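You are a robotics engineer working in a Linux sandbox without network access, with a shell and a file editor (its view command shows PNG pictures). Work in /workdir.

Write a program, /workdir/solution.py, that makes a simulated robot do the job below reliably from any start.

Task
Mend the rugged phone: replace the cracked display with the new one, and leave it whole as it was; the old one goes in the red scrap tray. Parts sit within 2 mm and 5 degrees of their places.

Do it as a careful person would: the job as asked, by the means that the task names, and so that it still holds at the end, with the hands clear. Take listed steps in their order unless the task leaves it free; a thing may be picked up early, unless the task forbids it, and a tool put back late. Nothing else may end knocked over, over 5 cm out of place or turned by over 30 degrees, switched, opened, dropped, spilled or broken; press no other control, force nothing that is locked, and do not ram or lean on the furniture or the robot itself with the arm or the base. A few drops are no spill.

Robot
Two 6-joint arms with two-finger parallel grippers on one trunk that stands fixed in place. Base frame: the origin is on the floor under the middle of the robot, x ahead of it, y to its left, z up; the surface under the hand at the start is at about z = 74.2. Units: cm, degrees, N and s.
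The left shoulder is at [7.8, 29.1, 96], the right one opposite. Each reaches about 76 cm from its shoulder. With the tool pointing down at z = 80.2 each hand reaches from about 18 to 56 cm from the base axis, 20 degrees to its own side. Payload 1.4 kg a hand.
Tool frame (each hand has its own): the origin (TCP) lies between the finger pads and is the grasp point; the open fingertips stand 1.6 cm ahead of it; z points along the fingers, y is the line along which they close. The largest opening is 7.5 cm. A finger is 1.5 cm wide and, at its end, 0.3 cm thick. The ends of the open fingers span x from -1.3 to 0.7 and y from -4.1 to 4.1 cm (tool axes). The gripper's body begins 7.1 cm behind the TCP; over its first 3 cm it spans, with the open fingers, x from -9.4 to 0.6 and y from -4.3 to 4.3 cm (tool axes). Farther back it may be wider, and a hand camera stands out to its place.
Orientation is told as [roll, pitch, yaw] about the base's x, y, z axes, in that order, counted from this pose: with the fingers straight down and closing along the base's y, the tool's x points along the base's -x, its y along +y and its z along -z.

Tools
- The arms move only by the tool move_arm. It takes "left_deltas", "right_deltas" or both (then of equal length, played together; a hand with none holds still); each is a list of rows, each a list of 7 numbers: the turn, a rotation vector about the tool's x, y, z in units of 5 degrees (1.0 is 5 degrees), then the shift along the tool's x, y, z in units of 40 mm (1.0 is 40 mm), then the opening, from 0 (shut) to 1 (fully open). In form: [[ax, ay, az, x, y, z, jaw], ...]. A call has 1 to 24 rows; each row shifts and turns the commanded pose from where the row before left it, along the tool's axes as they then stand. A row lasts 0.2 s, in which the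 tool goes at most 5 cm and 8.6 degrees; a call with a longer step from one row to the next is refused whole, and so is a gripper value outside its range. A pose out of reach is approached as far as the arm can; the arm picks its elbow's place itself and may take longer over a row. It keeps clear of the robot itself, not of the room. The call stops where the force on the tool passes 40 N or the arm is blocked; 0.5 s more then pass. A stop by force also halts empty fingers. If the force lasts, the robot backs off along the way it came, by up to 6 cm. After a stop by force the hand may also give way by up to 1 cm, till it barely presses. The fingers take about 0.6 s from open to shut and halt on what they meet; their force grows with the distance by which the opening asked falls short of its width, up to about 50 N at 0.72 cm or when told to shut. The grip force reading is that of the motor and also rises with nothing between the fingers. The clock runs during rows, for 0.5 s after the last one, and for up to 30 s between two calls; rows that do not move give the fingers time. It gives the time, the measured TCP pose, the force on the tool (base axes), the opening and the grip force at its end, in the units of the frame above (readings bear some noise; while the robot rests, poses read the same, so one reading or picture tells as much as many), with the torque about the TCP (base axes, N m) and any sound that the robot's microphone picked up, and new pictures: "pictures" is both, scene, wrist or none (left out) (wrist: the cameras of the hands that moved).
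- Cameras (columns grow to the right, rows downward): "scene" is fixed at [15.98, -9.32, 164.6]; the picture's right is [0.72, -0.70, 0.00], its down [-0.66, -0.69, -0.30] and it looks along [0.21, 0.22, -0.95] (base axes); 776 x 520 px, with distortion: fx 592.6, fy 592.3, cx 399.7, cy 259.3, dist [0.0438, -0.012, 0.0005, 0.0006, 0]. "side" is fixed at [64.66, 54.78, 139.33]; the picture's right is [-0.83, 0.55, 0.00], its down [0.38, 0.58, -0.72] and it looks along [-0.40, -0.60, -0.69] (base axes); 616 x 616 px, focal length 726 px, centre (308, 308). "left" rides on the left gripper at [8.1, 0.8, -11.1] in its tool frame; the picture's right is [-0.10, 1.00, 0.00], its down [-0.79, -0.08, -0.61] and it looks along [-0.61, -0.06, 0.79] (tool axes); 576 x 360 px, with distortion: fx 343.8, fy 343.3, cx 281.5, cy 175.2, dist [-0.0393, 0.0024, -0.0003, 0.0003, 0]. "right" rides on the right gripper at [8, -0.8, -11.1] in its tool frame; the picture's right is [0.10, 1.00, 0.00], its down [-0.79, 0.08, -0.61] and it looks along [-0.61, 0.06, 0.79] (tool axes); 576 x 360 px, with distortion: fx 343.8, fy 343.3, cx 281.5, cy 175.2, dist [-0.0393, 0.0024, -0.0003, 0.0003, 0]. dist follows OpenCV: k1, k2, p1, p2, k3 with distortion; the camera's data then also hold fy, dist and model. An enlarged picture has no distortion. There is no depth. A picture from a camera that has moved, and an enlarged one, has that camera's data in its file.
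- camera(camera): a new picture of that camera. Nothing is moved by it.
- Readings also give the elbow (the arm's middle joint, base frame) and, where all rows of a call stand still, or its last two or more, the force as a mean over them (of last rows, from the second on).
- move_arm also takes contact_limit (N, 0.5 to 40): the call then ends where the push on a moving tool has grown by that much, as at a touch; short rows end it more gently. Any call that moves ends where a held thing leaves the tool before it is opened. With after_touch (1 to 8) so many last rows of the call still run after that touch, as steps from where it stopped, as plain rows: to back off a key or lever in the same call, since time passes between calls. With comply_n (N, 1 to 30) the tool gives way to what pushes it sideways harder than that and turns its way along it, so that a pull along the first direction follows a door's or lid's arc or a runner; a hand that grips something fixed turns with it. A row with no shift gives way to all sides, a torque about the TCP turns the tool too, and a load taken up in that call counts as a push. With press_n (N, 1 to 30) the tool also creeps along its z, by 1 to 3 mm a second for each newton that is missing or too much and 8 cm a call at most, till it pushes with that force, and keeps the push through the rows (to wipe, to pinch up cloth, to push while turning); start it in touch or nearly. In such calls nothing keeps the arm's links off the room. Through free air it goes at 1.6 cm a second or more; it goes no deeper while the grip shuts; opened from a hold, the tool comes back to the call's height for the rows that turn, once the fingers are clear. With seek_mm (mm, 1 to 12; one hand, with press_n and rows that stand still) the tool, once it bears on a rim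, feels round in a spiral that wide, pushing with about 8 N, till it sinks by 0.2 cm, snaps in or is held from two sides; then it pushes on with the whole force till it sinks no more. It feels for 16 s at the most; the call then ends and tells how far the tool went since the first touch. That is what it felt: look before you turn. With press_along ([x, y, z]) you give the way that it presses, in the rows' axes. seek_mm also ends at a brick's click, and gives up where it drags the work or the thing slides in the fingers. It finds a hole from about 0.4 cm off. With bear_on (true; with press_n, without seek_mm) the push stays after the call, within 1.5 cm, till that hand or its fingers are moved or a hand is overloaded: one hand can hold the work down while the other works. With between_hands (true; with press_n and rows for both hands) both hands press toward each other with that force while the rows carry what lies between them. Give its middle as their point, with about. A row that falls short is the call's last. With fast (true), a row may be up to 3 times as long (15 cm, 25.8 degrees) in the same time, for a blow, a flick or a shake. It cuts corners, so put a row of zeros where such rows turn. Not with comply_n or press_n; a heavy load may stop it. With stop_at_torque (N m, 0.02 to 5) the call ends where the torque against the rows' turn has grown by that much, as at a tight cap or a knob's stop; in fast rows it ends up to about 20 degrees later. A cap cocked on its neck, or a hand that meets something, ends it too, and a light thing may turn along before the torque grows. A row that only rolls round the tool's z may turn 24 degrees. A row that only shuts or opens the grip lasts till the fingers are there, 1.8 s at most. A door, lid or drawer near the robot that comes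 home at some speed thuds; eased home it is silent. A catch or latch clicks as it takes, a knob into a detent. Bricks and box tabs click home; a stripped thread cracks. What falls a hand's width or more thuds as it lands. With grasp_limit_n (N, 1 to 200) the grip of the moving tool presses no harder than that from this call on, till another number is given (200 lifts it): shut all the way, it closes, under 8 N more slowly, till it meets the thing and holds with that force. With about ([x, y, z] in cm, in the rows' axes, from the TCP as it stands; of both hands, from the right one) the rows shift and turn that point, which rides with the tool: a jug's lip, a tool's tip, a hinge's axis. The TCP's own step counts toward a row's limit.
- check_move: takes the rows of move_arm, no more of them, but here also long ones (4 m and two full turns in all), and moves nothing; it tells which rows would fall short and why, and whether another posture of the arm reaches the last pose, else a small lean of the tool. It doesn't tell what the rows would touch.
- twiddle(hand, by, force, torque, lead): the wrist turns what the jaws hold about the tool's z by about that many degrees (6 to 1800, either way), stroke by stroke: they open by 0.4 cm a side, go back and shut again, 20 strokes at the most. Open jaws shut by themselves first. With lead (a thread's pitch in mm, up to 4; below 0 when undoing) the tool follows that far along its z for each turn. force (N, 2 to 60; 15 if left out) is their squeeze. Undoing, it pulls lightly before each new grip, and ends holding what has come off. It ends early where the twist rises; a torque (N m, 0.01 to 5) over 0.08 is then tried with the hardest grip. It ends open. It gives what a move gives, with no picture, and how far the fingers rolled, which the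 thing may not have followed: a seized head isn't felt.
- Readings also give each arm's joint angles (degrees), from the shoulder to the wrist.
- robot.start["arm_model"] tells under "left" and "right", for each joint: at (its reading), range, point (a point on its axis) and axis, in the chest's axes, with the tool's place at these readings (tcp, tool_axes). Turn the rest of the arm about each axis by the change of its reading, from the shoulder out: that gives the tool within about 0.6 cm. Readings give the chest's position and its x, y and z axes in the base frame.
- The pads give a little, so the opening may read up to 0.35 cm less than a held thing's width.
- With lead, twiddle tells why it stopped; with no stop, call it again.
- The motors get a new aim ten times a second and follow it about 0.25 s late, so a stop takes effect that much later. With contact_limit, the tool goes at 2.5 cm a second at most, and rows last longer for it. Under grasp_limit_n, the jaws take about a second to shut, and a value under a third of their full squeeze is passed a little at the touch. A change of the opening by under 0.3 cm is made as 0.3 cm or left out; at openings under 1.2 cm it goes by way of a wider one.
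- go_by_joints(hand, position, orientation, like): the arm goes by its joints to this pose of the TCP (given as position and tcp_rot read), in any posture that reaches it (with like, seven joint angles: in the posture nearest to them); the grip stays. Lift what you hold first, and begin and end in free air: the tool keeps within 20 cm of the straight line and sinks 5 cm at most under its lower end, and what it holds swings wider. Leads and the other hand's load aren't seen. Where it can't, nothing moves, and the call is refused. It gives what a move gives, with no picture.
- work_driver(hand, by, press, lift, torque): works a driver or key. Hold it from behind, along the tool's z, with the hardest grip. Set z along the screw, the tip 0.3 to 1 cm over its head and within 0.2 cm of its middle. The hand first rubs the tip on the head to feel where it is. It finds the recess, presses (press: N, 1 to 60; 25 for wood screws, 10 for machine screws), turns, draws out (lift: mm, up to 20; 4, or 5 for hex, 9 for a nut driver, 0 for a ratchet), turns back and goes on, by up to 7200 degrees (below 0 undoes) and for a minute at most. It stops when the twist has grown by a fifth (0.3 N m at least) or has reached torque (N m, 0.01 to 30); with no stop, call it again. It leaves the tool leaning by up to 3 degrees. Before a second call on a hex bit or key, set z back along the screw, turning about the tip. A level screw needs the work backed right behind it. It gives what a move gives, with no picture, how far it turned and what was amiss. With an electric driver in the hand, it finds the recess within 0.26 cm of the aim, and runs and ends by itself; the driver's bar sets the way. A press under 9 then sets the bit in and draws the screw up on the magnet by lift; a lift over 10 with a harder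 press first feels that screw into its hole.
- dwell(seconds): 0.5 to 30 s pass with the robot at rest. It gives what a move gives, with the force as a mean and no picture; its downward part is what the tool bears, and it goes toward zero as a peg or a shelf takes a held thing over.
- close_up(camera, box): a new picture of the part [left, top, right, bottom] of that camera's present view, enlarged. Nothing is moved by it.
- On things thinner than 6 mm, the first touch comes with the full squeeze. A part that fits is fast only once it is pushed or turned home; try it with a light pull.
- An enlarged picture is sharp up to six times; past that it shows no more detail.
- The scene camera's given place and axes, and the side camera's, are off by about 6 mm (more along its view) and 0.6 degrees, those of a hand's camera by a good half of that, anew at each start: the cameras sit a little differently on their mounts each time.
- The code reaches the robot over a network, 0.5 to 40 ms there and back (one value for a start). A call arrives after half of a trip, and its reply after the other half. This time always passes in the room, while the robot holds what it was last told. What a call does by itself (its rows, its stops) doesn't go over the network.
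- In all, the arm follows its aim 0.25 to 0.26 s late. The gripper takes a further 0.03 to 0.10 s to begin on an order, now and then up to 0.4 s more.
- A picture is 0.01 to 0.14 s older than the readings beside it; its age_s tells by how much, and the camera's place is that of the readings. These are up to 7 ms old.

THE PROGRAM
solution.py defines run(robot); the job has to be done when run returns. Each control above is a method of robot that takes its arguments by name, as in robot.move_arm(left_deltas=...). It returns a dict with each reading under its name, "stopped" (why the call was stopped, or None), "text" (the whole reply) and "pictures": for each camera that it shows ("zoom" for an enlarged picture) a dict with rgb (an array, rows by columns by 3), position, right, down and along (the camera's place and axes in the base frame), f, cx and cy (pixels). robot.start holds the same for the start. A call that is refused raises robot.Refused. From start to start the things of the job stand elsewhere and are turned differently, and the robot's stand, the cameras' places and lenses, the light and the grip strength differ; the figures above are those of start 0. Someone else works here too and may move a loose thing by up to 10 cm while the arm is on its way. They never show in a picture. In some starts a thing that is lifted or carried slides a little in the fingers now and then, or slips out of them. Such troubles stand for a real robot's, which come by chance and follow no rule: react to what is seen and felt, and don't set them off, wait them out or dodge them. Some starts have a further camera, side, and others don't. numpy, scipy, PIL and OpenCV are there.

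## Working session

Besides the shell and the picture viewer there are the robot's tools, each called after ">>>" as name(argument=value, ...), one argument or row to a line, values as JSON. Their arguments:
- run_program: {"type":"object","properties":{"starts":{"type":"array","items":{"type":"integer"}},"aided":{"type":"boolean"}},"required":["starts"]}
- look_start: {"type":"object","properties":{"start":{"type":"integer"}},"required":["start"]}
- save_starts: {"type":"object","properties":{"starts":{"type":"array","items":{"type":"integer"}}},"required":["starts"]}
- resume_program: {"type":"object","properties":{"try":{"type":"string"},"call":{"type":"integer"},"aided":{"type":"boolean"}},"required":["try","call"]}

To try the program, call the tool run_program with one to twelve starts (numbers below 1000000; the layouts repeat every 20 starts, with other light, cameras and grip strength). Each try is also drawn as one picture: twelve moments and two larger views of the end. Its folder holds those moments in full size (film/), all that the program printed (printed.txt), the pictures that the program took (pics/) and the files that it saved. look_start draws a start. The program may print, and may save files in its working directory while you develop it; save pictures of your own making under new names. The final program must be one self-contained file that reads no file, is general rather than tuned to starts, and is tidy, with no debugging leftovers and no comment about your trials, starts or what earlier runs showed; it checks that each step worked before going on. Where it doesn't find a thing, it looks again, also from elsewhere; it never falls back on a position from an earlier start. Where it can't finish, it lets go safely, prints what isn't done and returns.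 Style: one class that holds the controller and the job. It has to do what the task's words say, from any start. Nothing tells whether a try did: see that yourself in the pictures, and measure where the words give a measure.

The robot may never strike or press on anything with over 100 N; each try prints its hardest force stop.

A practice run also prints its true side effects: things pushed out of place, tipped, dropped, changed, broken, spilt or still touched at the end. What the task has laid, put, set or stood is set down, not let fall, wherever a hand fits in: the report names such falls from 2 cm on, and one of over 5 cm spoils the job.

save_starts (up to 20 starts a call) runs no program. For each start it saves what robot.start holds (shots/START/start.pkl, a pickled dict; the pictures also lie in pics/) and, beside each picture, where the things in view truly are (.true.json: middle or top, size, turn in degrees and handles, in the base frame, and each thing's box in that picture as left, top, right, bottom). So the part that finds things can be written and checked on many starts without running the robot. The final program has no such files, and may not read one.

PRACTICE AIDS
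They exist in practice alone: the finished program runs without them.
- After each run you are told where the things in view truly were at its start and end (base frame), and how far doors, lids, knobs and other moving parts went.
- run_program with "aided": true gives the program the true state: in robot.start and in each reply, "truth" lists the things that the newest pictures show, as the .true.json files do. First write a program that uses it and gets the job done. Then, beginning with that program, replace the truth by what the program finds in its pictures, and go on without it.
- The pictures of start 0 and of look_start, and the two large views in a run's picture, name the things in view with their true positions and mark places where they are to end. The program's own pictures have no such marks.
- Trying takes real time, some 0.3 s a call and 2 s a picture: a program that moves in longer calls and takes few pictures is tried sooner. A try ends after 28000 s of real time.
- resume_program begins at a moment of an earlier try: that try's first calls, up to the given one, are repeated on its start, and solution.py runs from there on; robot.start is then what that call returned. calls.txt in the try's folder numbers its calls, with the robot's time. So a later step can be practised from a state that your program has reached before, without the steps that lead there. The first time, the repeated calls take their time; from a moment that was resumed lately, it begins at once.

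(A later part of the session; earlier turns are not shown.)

```bash
cd /workdir && dev/mk.sh && wc -l dev/p1.py dev/p2.py solution.py && cat dev/mk.sh && cat dev/p1.py
```

```text
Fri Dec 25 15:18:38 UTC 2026
   609 dev/p1.py
   889 dev/p2.py
  1575 solution.py
  3073 total
#!/bin/bash
# mk.sh [RUN:START CALL first-step-text]
cd /workdir; cat dev/p1.py dev/p2.py dev/harness.py > solution.py
if [ -n "$1" ]; then d=$(printf %03d ${1%:*})_start${1#*:}; ls runs/$d/state$(printf %04d $2).pkl; printf "_run=run\ndef run(robot): _run(robot,'$d/state%04d.pkl','$3')\n" $2 >> solution.py; fi
python3 -m py_compile solution.py; date
"""Replace the cracked display of a rugged phone.

The left hand takes the phone apart and builds it up again. The right hand holds the phone down
while the snap fits are pulled off, and lays the old display in the scrap tray. Every grasp and
every fit is steered by matching the parts' edges in the hand camera's pictures.
Units are cm, degrees and N. A pose is a 4 x 4 matrix.
"""
import itertools

import cv2
import numpy as np
from scipy.ndimage import maximum_filter1d
from scipy.optimize import differential_evolution
from scipy.spatial import ConvexHull
from scipy.spatial.transform import Rotation


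# ---------------------------------------------------------------- geometry

DOWN = np.diag([-1., 1., -1.])      # the tool's axes with the fingers straight down


def pose(place=(0, 0, 0), axes=None):
    T = np.eye(4)
    T[:3, 3] = place
    if axes is not None:
        T[:3, :3] = axes
    return T


def turn(x=0., y=0., z=0.):
    return Rotation.from_euler('xyz', [x, y, z], degrees=True).as_matrix()


def rise(height):
    return pose([0, 0, height])


def inv(T):
    return pose(-T[:3, :3].T @ T[:3, 3], T[:3, :3].T)


def apply(T, points):
    return np.asarray(points) @ T[:3, :3].T + T[:3, 3]


def twist(v):
    return pose(v[:3], Rotation.from_rotvec(v[3:], degrees=True).as_matrix())


def gap(A, B):
    """The shift and the rotation vector that lead from pose B to pose A."""
    turned = Rotation.from_matrix(A[:3, :3] @ B[:3, :3].T).as_rotvec(degrees=True)
    return np.r_[A[:3, 3] - B[:3, 3], turned]


def stepped(T, v):
    return pose(T[:3, 3] + v[:3], twist(v)[:3, :3] @ T[:3, :3])


def between(A, B, step, angle):
    """Evenly spaced poses from just after A up to B."""
    v = gap(B, A)
    count = max(1, int(np.ceil(max(np.linalg.norm(v[:3]) / step, np.linalg.norm(v[3:]) / angle))))
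    return [stepped(A, v * (i + 1) / count) for i in range(count)]


def heading(T):
    return np.degrees(np.arctan2(T[1, 0], T[0, 0]))


def flat(x, y, z, yaw):
    return pose([x, y, z], turn(z=yaw))


def corners(x, y, z):
    return np.array(list(itertools.product(x, y, z)), float)


def sphere(count):
    """Directions spread evenly over a sphere, and the six along the axes."""
    z, angle = np.linspace(-1, 1, count), np.arange(count) * np.pi * (3 - 5 ** .5)
    return np.r_[np.c_[np.sqrt(1 - z ** 2) * np.cos(angle), np.sqrt(1 - z ** 2) * np.sin(angle), z], np.eye(3), -np.eye(3)]


DIRECTIONS = sphere(1500).astype(np.float32)


def extents(T, pieces):
    """Where each convex piece begins and ends along each of the directions."""
    along = [apply(T, piece).astype(np.float32) @ DIRECTIONS.T for piece in pieces]
    return np.array([(a.min(0), a.max(0)) for a in along])


def clearance(these, those):
    """The narrowest gap between two sets of pieces, given by their extents."""
    return (those[:, None, 0] - these[None, :, 1]).max(2).min()


# ---------------------------------------------------------------- the arms

JOINTS = [0, 1, 3, 4, 5, 6]                         # the six joints among the seven readings
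STIFFNESS = np.array([80., 80, 80, 10, 10, 10])     # N m per radian
BACKLASH = np.array([.1, 0, 0, .07, .09, .12])      # degrees by which a link trails its motor
FRICTION = [[.46, 1.35, .85, .66, .66, .6],         # degrees by which a joint trails, going up
            [.46, 1.85, 1.1, .68, .72, .62]]        # and going down


def arm_model(start, hand):
    model = start['arm_model'][hand]
    chest = pose(start['chest position'], np.array(start['chest axes']).T)
    axis = np.array(model['axis'])[JOINTS] @ chest[:3, :3].T
    tool = pose(model['tcp'], Rotation.from_matrix(np.array(model['tool_axes']).T).as_matrix())
    return dict(at=np.array(model['at'])[JOINTS], range=np.array(model['range'])[JOINTS],
                point=apply(chest, np.array(model['point'])[JOINTS]),
                axis=axis / np.linalg.norm(axis, axis=1)[:, None], tool=chest @ tool)


def chain(arm, q):
    """The tool's pose, and a point on each joint's axis and its direction."""
    turns = Rotation.from_rotvec(arm['axis'] * (q - arm['at'])[:, None], degrees=True).as_matrix()
    T, points, axes = np.eye(4), [], []
    for point, axis, R in zip(arm['point'], arm['axis'], turns):
        points.append(apply(T, point))
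        axes.append(T[:3, :3] @ axis)
        T = T @ pose(point - R @ point, R)
    return T @ arm['tool'], np.array(points), np.array(axes)


def forward(arm, q):
    return chain(arm, q)[0]


def jacobian(arm, q):
    T, points, axes = chain(arm, q)
    return np.vstack([np.radians(np.cross(axes, T[:3, 3] - points)).T, axes.T])


def inverse(arm, T, q):
    """Joint angles near q that give the pose T, or None."""
    q = np.array(q, float)
    for _ in range(25):
        error = gap(T, forward(arm, q))
        if np.abs(error).max() < 1e-3:
            return q
        J = jacobian(arm, q)
        step = np.linalg.solve(J.T @ J + 1e-5 * np.eye(6), J.T @ error)
        q += step * min(1, 25 / np.abs(step).max())
        q[2] = max(q[2], 15)
    return None


def posture(arm, T):
    """The elbow-up joint angles that give the pose T, or None if a joint would be near its end."""
    wrist = apply(T, [-4.4, 0, -16.6]) - arm['point'][0]
    swing = -np.degrees(np.arctan2(wrist[1], wrist[0]))
    q = inverse(arm, T, [swing, 40, 85, 45, 90, 0])
    if q is None:
        return None
    q[5] = (q[5] + 180) % 360 - 180
    inside = (q > arm['range'][:, 0] + 5) & (q < arm['range'][:, 1] - 5)
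    return q if inside.all() and q[2] > 35 else None


def pushing(arm, q, force):
    """The commanded pose that makes the soft joints, standing at q, push with this force."""
    torque = np.degrees(jacobian(arm, q)[:3].T @ force) / 100
    return forward(arm, q + np.degrees(torque / STIFFNESS))


# ---------------------------------------------------------------- what the things look like

# Colour, and how much darker and brighter than that it may appear next to its neighbours.
MATERIALS = dict(
    mat=((118, 138, 120), .7, 1.05), blue=((38, 61, 102), .65, 1.2), yellow=((148, 151, 44), .55, 1.1),
    orange=((203, 97, 28), .4, 1.1), grey=((88, 90, 88), .55, 1.4), black=((22, 22, 22), .5, 1.5),
    glass=((16, 16, 16), .4, 14), metal=((130, 132, 130), .45, 1.8), deck=((95, 96, 94), .8, 1.3),
    cell=((52, 52, 52), .8, 1.15), board=((30, 88, 48), .7, 1.2), red=((150, 52, 48), .5, 1.3),
    finger=((42, 42, 42), .6, 1.2), shade=((118, 138, 120), .35, 1.2))
NAMES = list(MATERIALS)
MAT, SHADE, METAL, BLACK, GLASS, FINGER = map(NAMES.index, ('mat', 'shade', 'metal', 'black', 'glass', 'finger'))


def tones(rgb):
    """Brightness, red against green and yellow against blue, on a log scale."""
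    r, g, b = np.moveaxis(np.log(np.asarray(rgb, np.float32) + 14), -1, 0)
    return np.stack([(r + g + b) / 5, r - g, (r + g) / 2 - b], -1)


TONE = tones([colour for colour, _, _ in MATERIALS.values()])
BRIGHTNESS = tones([[np.multiply(colour, k) for k in span] for colour, *span in MATERIALS.values()])[..., 0]


def block(material, x, y, z, radius=0., edges=True, step=.22):
    """An upright block with rounded corners: its bounding planes and points along its edges."""
    middle = np.array([np.mean(x), np.mean(y), np.mean(z)])
    core = np.array([np.ptp(x), np.ptp(y), np.ptp(z)]) / 2 - [radius, radius, 0]
    around = np.arange(16) * np.pi / 8
    normals = np.r_[np.c_[np.cos(around), np.sin(around), 0 * around], [[0, 0, 1], [0, 0, -1]]]
    offsets = normals @ middle + np.abs(normals) @ core + radius * (normals[:, 2] == 0)
    points, tangents = [], []
    for k in range(4 if edges else 0):
        out = turn(z=90 * k)[:, 0].round()
        along = np.array([-out[1], out[0], 0])
        depth, half = abs(out @ core), abs(along @ core)
        count = int(2 * half / step)
        rim = [(out * (depth + radius) + along * half * (2 * (i + .5) / count - 1), out) for i in range(count)]
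        count = int(np.ceil(2.4 * radius / step))
        for angle in (np.arange(count) + .5) / max(count, 1) * np.pi / 2:
            normal = out * np.cos(angle) + along * np.sin(angle)
            rim.append((out * depth + along * half + normal * radius, normal))
        for (point, normal), level in itertools.product(rim, (core[2], -core[2])[:1 + (core[2] > .03)]):
            points.append(middle + point + [0, 0, level])
            tangents.append([-normal[1], normal[0], 0])
    return dict(material=NAMES.index(material), normals=normals, offsets=offsets, corners=corners(x, y, z),
                points=np.reshape(points, (-1, 3)), tangents=np.reshape(tangents, (-1, 3)))


def lump(material, points):
    """A convex body that hides what lies behind it."""
    planes = np.resize(np.unique(ConvexHull(points).equations.round(5), axis=0), (18, 4))
    return dict(material=NAMES.index(material), normals=planes[:, :3], offsets=-planes[:, 3], corners=points,
                points=np.zeros((0, 3)), tangents=np.zeros((0, 3)))


def span(half):
    return -half, half


def fixture_shape():
    shape = [block('blue', span(9.18), span(4.535), (0, .83), .79),
             block('black', span(5.2), span(1.9), (.83, 1.4), edges=False),
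             lump('yellow', [[x, y, z] for x, y in ((7.5, -1.1), (7.5, 1.1), (8.9, 0)) for z in (.7, .85)])]
    for a, b in itertools.product((1, -1), repeat=2):
        shape += [block('black', (a * 5.75, a * 7.73), (b * 2.955, b * 3.38), (.83, 1.81)),
                  block('black', (a * 7.29, a * 7.73), (b * 1.18, b * 3.38), (.83, 1.81)),
                  block('metal', (a * 8.29, a * 8.89), (b * 3.645, b * 4.245), (.88, .92), .3, step=.15)]
    return shape


def body_shape():
    shape = [block('black', span(7.2), span(2.845), (1.39, 2.42), .5),
             block('deck', span(7.2), span(2.845), (2.42, 2.43), .5),
             block('cell', (-4.5, 1.38), span(2.), (2.43, 2.44), .3),
             block('board', (2.08, 4.59), span(2.), (2.43, 2.44), .2),
             block('orange', (5.21, 5.62), span(1.72), (2.43, 2.44))]
    for a in (1, -1):
        shape += [block('black', (a * 5.69, a * 6.555), span(2.4), (2.43, 2.55)),
                  block('black', span(4.98), (a * 2.52, a * 2.665), (2.43, 2.56))]
        shape += [block('metal', (a * 5.85, a * 6.15), (b * 1.45, b * 1.75), (2.55, 2.86), .15, edges=False)
                  for b in (1, -1)]
    return shape


def display_shape(seated=False):
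    """In the phone, its polished sides mirror the dark rails."""
    shape = [block('metal', span(5.19), span(2.5), (0, .45), .3, edges=False),
             block('glass', span(5.19), span(2.505), (.45, .47), .3),
             block('orange', (5, 5.65), span(1.72), (0, .08)),
             block('metal', (-5.65, -5), span(1.72), (0, .08))]
    return shape + [block('glass', span(4.95), span(2.505), (0, .45), edges=False)] * seated


def bracket_shape(seated=False):
    """On the mat, the mat shows in its holes and in its polished sides."""
    shape = [block('metal', span(.52), span(2.2), (0 if seated else .37, .39), step=.15)]
    shape += [block('mat', span(.52), span(2.2), (0, .37), edges=False)] * (not seated)
    return shape + [block('cell' if seated else 'mat', span(.205), (b * 1.395, b * 1.805), (.39, .4), .205, step=.12)
                    for b in (1, -1)]


def bezel_shape():
    shape = []
    for a in (1, -1):
        shape += [block('yellow', span(6.7), (a * 2.29, a * 3.005), (.66, .68)),
                  block('yellow', span(6.7), (a * 2.72, a * 3.005), (0, .66)),
                  block('yellow', (a * 4.98, a * 6.7), span(2.5), (.66, .68)),
                  block('yellow', (a * 6.2, a * 7.2), span(3.005), (0, .68), .5),
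                  block('black', (a * 5.36, a * 5.52), span(.8), (.68, .7), edges=False)]
    return shape


def bumper_shape(material, end):
    return [block(material, span(.835), span(3.275), (.98, 1.33), .18),
            block(material, (end * .6, end * .86), span(3.065), (0, .98))] + [
        block(material, (-end * .85, end * .86), (b * 3.065, b * 3.305), (0, .98)) for b in (1, -1)]


def tray_shape():
    shape = [block('red', span(8.), span(5.5), (0, .4), .9)]
    for a in (1, -1):
        shape += [block('red', span(7.4), (a * 5.2, a * 5.5), (.4, 2.4)),
                  block('red', (a * 7.7, a * 8.), span(4.9), (.4, 2.4))]
    return shape


def rest_shape():
    return [block('black', span(3.4), span(2.), (0, 1.1), edges=False)]


def hand_pieces(hand, opening, margin=0.):
    """The corners of the convex pieces of a hand: fingers from the tips up, body, wrist and camera."""
    levels = [(1.6 + margin, -.45, .3), (.2, -1.75, .65), (-2, -3.7, 1.6), (-5.2, -6.2, 2.6), (-6.2, -9.4, 3.5),
              (-7.3, -9.4, 3.5)]
    pieces = [np.array([[x, side * y, z] for z, back, thick in pair for x in (back - margin, .65 + margin)
                        for y in (opening / 2 - margin, opening / 2 + thick + margin)])
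              for pair in zip(levels, levels[1:]) for side in (1, -1)]
    side = 1 if hand == 'left' else -1
    camera = pose([8.1, .8 * side, -11.1], turn(y=-37.6))
    return pieces + [corners((-9.4 - margin, .65 + margin), span(4.3 + margin), (-10.1, -7.1 + margin)),
                     corners((-7.4, -1.4), span(3), (-22, -10)),
                     apply(camera, corners(span(1.3), span(1.3), (-2.6, -.4)))]


def hand_shape(hand, opening, margin):
    return [lump('finger', piece) for piece in hand_pieces(hand, opening, margin)]


def finger_outline(opening):
    """Points along the fingers' outline as the hand camera sees it, and their tangents."""
    lines = [((-1.711, .006, .2), (-.504, .016, 1.618), 8), ((-.504, .016, 1.618), (.6, .016, 1.608), 8),
             ((.62, .14, 1.6), (.62, .22, 1.6), 4), ((.65, .271, 1.55), (.65, .55, 0), 12)]
    points, tangents = [], []
    for side, (a, b, count) in itertools.product((1, -1), lines):
        a, b = (np.add(end, [0, opening / 2, 0]) * [1, side, 1] for end in (a, b))
        points += list(np.linspace(a + .12 * (b - a), b - .12 * (b - a), count))
        tangents += [(a - b) * side] * count
    return np.array(points), np.array(tangents)


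# ---------------------------------------------------------------- matching edges in a picture

def make_view(picture):
    """A picture without distortion, with its camera's data."""
    rgb, f = picture['rgb'], picture['f']
    centre = np.array([picture['cx'], picture['cy']]) - .5
    if 'dist' in picture:
        lens = [np.array([[f, 0, centre[0]], [0, fy, centre[1]], [0, 0, 1]]) for fy in (picture['fy'], f)]
        rgb = cv2.undistort(rgb, lens[0], np.array(picture['dist']), None, lens[1])
    axes = Rotation.from_matrix(np.c_[picture['right'], picture['down'], picture['along']]).as_matrix()
    return dict(rgb=rgb.astype(np.float32), f=f, centre=centre, size=np.array(rgb.shape[1::-1]),
                pose=pose(picture['position'], axes))


def pixels(view, points):
    return points[..., :2] / np.maximum(points[..., 2:], 1e-3) * view['f'] + view['centre']


def read_at(image, uv):
    uv = uv.astype(np.float32)
    return cv2.remap(image, uv[..., 0], uv[..., 1], cv2.INTER_LINEAR, borderMode=cv2.BORDER_REPLICATE)


def placed(scene, name):
    """The pose of a node of a scene in the frame of the scene's root."""
    return placed(scene, scene[name]['on']) @ scene[name]['pose'] if name in scene else np.eye(4)


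def cast(view, scene, uv):
    """The depth and the material of what each pixel shows; the mat where it shows nothing else."""
    rays = np.c_[(uv - view['centre']) / view['f'], np.ones(len(uv))].astype(np.float32)
    depth, material = np.full(len(uv), 1e3), np.zeros(len(uv), int)
    for name, node in scene.items():
        T = placed(scene, name)
        for solid in node.get('shape', ()):
            normals = solid['normals'] @ T[:3, :3].T
            slope = normals.astype(np.float32) @ rays.T + 1e-9
            reach = (solid['offsets'] + normals @ T[:3, 3]).astype(np.float32)[:, None] / slope
            enter, leave = np.where(slope < 0, reach, -1e3).max(0), np.where(slope > 0, reach, 1e3).min(0)
            hit = (0 < enter) & (enter < leave) & (enter < depth - 1e-3)
            depth[hit], material[hit] = enter[hit], solid['material']
    return depth, material


def project_edges(view, T, points, tangents):
    uv = pixels(view, apply(T, points))
    along = pixels(view, apply(T, points + .01 * tangents)) - uv
    along /= np.linalg.norm(along, axis=1)[:, None] + 1e-9
    return dict(points=points, at=apply(T, points), uv=uv, normal=np.c_[-along[:, 1], along[:, 0]],
                lengthwise=np.abs(tangents[:, 0]) > np.abs(tangents[:, 1]))


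def chosen(samples, keep):
    return {key: value[keep] for key, value in samples.items()}


def visible_edges(view, scene, names, beyond=-5):
    """The points on these things' edges that show as a border between two materials,
    in the picture or so many pixels beyond it."""
    found = []
    for name in names:
        points, tangents = (np.concatenate([solid[key] for solid in scene[name]['shape']])
                            for key in ('points', 'tangents'))
        found.append(dict(project_edges(view, placed(scene, name), points, tangents),
                          name=np.full(len(points), name)))
    S = {key: np.concatenate([part[key] for part in found]) for key in found[0]}
    S = chosen(S, (S['at'][:, 2] > 1) & (S['uv'] > -beyond).all(1) & (S['uv'] < view['size'] + beyond).all(1))
    beside = S['uv'] + np.array([-3.5, -1, 1, 3.5])[:, None, None] * S['normal']
    depth, material = (a.reshape(4, -1) for a in cast(view, scene, beside.reshape(-1, 2)))
    S['a'], S['b'] = material[1], material[2]
    behind = (depth - S['at'][:, 2]) / (.08 + 4 * S['at'][:, 2] / view['f'])
    in_front = (np.abs(behind[1:3]) < 1).any(0) & (behind > -3).all(0)
    border = (material[0] == S['a']) & (S['a'] != S['b']) & (S['b'] == material[3])
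    dark = np.isin(material, (BLACK, GLASS)).all(0)
    return chosen(S, in_front & border & ~dark & (material != FINGER).all(0))


def by_tint(S):
    """The samples between metal and mat, which differ in tint but not reliably in brightness."""
    return ((np.minimum(S['a'], S['b']) == MAT) & (np.maximum(S['a'], S['b']) == METAL))[:, None, None]


def likeness(S, change):
    """How much each change of tone looks like the border between its sample's two materials."""
    a, b = S['a'][:, None], S['b'][:, None]
    change = np.where(by_tint(S), change * [0, 2, 1], change)
    expected = np.broadcast_to(TONE[b] - TONE[a], change.shape).copy()
    size = np.clip(np.linalg.norm(expected, axis=-1), .25, .6)
    expected[..., 0] = np.clip(change[..., 0], BRIGHTNESS[b, 0] - BRIGHTNESS[a, 1], BRIGHTNESS[b, 1] - BRIGHTNESS[a, 0])
    along = (change * expected).sum(-1) / (np.linalg.norm(expected, axis=-1) + 1e-3)
    cosine = along / (np.linalg.norm(change, axis=-1) + .01)
    return np.sqrt(np.clip(along / size, 0, 1.3)) * np.clip(cosine, 0, 1) ** 3


def find_edges(view, S, reach):
    """Search across each sample for its border; gives where it is and how good it looks."""
    if not len(S['uv']):
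        return S['uv'], np.zeros(0)
    steps = np.arange(-reach - 4, reach + 4.01, .5)
    line = S['uv'][:, None] + steps[:, None] * S['normal'][:, None]
    profile = sum(read_at(view['rgb'], line + k * S['normal'][:, None, ::-1] * [1, -1]) for k in (-1.5, 0, 1.5)) / 3
    tone = tones(profile)
    score = likeness(S, tone[:, 12:-4] - tone[:, 4:-12])
    best = (score * (1 - .35 * (steps[8:-8] / reach) ** 2)).argmax(1)
    rows = np.arange(len(best))
    quality = score[rows, best]
    profile = np.where(by_tint(S), 100 * tone * [0, 1, 0], profile)
    for _ in range(2):
        window = profile[rows[:, None], best[:, None] + np.arange(2, 15)]
        before, after = window[:, :2].mean(1, keepdims=True), window[:, -2:].mean(1, keepdims=True)
        share = ((window - before) * (after - before)).sum(2) / (((after - before) ** 2).sum(2) + 1e-3)
        offset = steps[best + 8] + (.5 - np.clip(share[:, 1:-1], -.2, 1.2)).sum(1) / 2
        best = np.clip(np.round((offset + reach) * 2).astype(int), 0, score.shape[1] - 1)
    return S['uv'] + offset[:, None] * S['normal'], quality


def find_shifts(view, S, axes, reach, scale=3):
    """The few shifts along the first two of these axes, up to reach, under which the samples match best.
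    Lengthwise and crosswise edges count alike, however many there are of each."""
    if not len(S['uv']):
        return []
    small = cv2.resize(view['rgb'], None, fx=1 / scale, fy=1 / scale, interpolation=cv2.INTER_AREA)
    small = cv2.GaussianBlur(tones(small), (0, 0), .7)
    step = max(scale * np.median(S['at'][:, 2]) / view['f'], reach / 30)
    grid = np.arange(-(reach // step), reach // step + 1) * step
    shifts = np.stack(np.meshgrid(grid, grid), -1).reshape(-1, 2) @ axes[:, :2].T
    groups = [np.flatnonzero(S['lengthwise'] == kind) for kind in (False, True)]
    S = chosen(S, np.concatenate([rows[::len(rows) // 80 + 1] for rows in groups]))
    uv = pixels(view, S['at'][:, None] + shifts)
    sides = [read_at(small, (uv + k * S['normal'][:, None] + .5) / scale - .5) for k in (-4, 4)]
    inside = ((uv > 0) & (uv < view['size'])).all(-1)
    score = np.where(inside, likeness(S, sides[1] - sides[0]), .2).mean(0)
    distance = np.linalg.norm(shifts, axis=1)
    score *= 1 - .15 * (distance / reach) ** 2
    best = []
    for _ in range(3):
        best.append(shifts[score.argmax()])
        score[np.linalg.norm(shifts - best[-1], axis=1) < 4 * step] = 0
    return best


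def adjust(view, scene, priors, S, seen, quality, tolerance):
    """Move the scene's free nodes so that the samples fall on the borders seen; gives the misses."""
    def carried_by(name, node):
        return name == node or name in scene and carried_by(scene[name]['on'], node)

    groups = {name: S['name'] == name for name in set(S['name'])}
    for _ in range(5):
        points = np.zeros_like(S['points'])
        for name, rows in groups.items():
            points[rows] = apply(placed(scene, name), S['points'][rows])
        miss = ((pixels(view, points) - seen) * S['normal']).sum(1)
        depth = points[:, 2:]
        slope = np.c_[S['normal'], -(S['normal'] * points[:, :2] / depth).sum(1)] * view['f'] / depth
        columns, drift = [], []
        for node, (start, spread) in priors.items():
            T = placed(scene, node)
            rows = np.isin(S['name'], [name for name in groups if carried_by(name, node)])
            lever = np.radians(np.cross(points - T[:3, 3], slope))
            columns.append(np.c_[slope @ T[:3, :3], lever @ T[:3, :3]] * rows[:, None])
            drift.append(gap(inv(start) @ scene[node]['pose'], np.eye(4)))
        J = np.hstack(columns)
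        firmness = 1 / np.concatenate([spread for _, spread in priors.values()]) ** 2
        weight = (quality > .4) * quality / (1 + (miss / tolerance) ** 2) ** 2 / (1.5 * tolerance) ** 2
        step = -np.linalg.solve(J.T @ (J * weight[:, None]) + np.diag(firmness),
                                J.T @ (weight * miss) + firmness * np.concatenate(drift))
        for node, v in zip(priors, step.reshape(-1, 6)):
            scene[node]['pose'] = scene[node]['pose'] @ twist(v)
    return miss


def track(view, scene, names, spreads, search=0):
    """Fit the nodes named in spreads, each within its six spreads, to the edges of the named things, which
    may be as far off as search. Gives the share of the edges that match, lengthwise and crosswise alike."""
    def restore(poses):
        for node in priors:
            scene[node]['pose'] = poses[node]

    def fit(start, shift, reaches):
        restore(start)
        if shift is not None:
            S = visible_edges(view, scene, names, 40 * search)
            adjust(view, scene, priors, S, pixels(view, S['at'] + shift), np.ones(len(S['uv'])), 8.)
        for reach in reaches:
            S = visible_edges(view, scene, names)
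            seen, quality = find_edges(view, S, reach)
            miss = adjust(view, scene, priors, S, seen, quality, max(1., reach / 3))
        good = (quality > .4) & (np.abs(miss) < 1.3)
        overall = good.sum() / max(len(good), 30)
        shares = [(good[kind].sum() + 6 * overall) / (kind.sum() + 6) for kind in (S['lengthwise'], ~S['lengthwise'])]
        return np.mean(shares), {node: scene[node]['pose'] for node in priors}

    def shifts(poses, reach):
        restore(poses)
        S = visible_edges(view, scene, names, 40 * search)
        planes = [np.eye(3)] * (reach > 2) + [placed(scene, names[0])[:3, :3]]
        return [(poses, shift, (12, 7, 4, 3)) for axes in planes for shift in find_shifts(view, S, axes, reach)]

    def beginnings():
        if search:
            yield from shifts(first, search)
        else:
            yield from ((first, None, reaches) for reaches in ((6, 4, 3), (12, 7, 4, 3)))
        yield from shifts(best[1], max(search, .6))

    priors = {node: (scene[node]['pose'], np.array(spread, float)) for node, spread in spreads.items()}
    first = {node: scene[node]['pose'] for node in priors}
    best = (0, first)
    for beginning in beginnings():
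        best = max(best, fit(*beginning), key=lambda result: result[0])
        if best[0] > .88:
            break
    restore(best[1])
    return best[0]


# ---------------------------------------------------------------- the bench from above

BENCH = 74.2                # the height of the mat
CELL = .2
GRID = np.stack(np.meshgrid(np.arange(12, 68, CELL), np.arange(-44, 56, CELL), indexing='ij'), -1)


def overhead(view, scene, height):
    """The tones of a picture on a level plane of the bench, relative to the mat's, and where they can be seen."""
    points = apply(placed(scene, 'bench'), np.dstack([GRID, np.full(GRID.shape[:2], height)]))
    uv = pixels(view, points)
    clear = ((uv > 3) & (uv < view['size'] - 4)).all(-1)[::3, ::3]
    clear[clear] = cast(view, scene, uv[::3, ::3][clear])[0] >= 1e3
    clear = cv2.erode(clear.astype(np.uint8), np.ones((3, 3)))
    clear = cv2.resize(clear, uv.shape[1::-1], interpolation=cv2.INTER_NEAREST) > 0
    rgb = read_at(cv2.GaussianBlur(view['rgb'], (0, 0), .8), uv)
    tint = tones(rgb)[..., 1:]
    greenish = clear & (np.linalg.norm(tint - TONE[MAT, 1:], axis=-1) < .2) & (rgb[..., 1] > 50)
    if greenish.sum() < 1000:
        return tones(rgb), clear & False
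    mat = greenish & (tint[..., 0] <= np.percentile(tint[greenish, 0], 20))
    for _ in range(3):
        mat = greenish & (np.linalg.norm(tint - np.median(tint[mat], axis=0), axis=-1) < .07)
    return tones(rgb * np.array(MATERIALS['mat'][0]) / np.median(rgb[mat], axis=0)), clear


def resemblance(tone, material):
    """How much each tone looks like a material, from 0 to 1."""
    tint = TONE[material, 1:]
    off_tint = np.linalg.norm(tone[..., 1:] - tint, axis=-1) / (.07 + .3 * max(0, np.linalg.norm(tint) - .2))
    off_light = (tone[..., 0] - np.clip(tone[..., 0], *BRIGHTNESS[material])) / .2
    return np.exp(-(off_tint ** 2 + off_light ** 2) / 2)


def from_above(things, radius):
    """The materials that these things show from above, ringed by mat; -1 elsewhere."""
    steps = np.arange(-round(radius / CELL), round(radius / CELL) + 1)
    uv = np.stack(np.meshgrid(steps, -steps, indexing='ij'), -1).reshape(-1, 2)
    scene = dict(things, bench=dict(on='camera', pose=pose([0, 0, 200], np.diag([1., -1, -1]))))
    depth, material = (a.reshape(len(steps), -1) for a in cast(dict(f=200 / CELL, centre=0), scene, uv))
    away = cv2.distanceTransform((depth >= 1e3).astype(np.uint8), cv2.DIST_L2, 3) * CELL
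    return np.where((away == 0) | (away > .5) & (away < 1.5), material, -1).astype(np.float32)


def best_places(template, tone, clear):
    """The few places and headings, best first, at which the bench looks like the template."""
    materials = [m for m in np.unique(template).astype(int) if m >= 0 and (template == m).sum() > 20]
    looks = {m: np.where(clear, resemblance(tone, m), .3).astype(np.float32) for m in materials}
    weight = {m: np.sqrt((template == m).sum()) for m in materials if m != MAT}
    middle, yaws, scores = (len(template) - 1) / 2, np.arange(-90, 90, 7.5), []
    for yaw in yaws:
        turned = cv2.warpAffine(template, cv2.getRotationMatrix2D((middle, middle), yaw, 1), template.shape,
                                flags=cv2.INTER_NEAREST, borderValue=-1)
        mean = {m: cv2.filter2D(looks[m], -1, (turned == m) / np.float32((turned == m).sum()),
                                borderType=cv2.BORDER_CONSTANT) for m in materials}
        scores.append(mean[MAT] ** 2 * sum(mean[m] * weight[m] for m in weight) / sum(weight.values()))
    best, score = np.argmax(scores, 0), np.max(scores, 0)
    found = []
    while score.max() > .2 and len(found) < 3:
        cell = np.unravel_index(score.argmax(), score.shape)
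        found.append((*GRID[cell], yaws[best[cell]], score[cell]))
        score[np.linalg.norm(GRID - GRID[cell], axis=-1) < 2 + middle * CELL / 2] = 0
    return found
```

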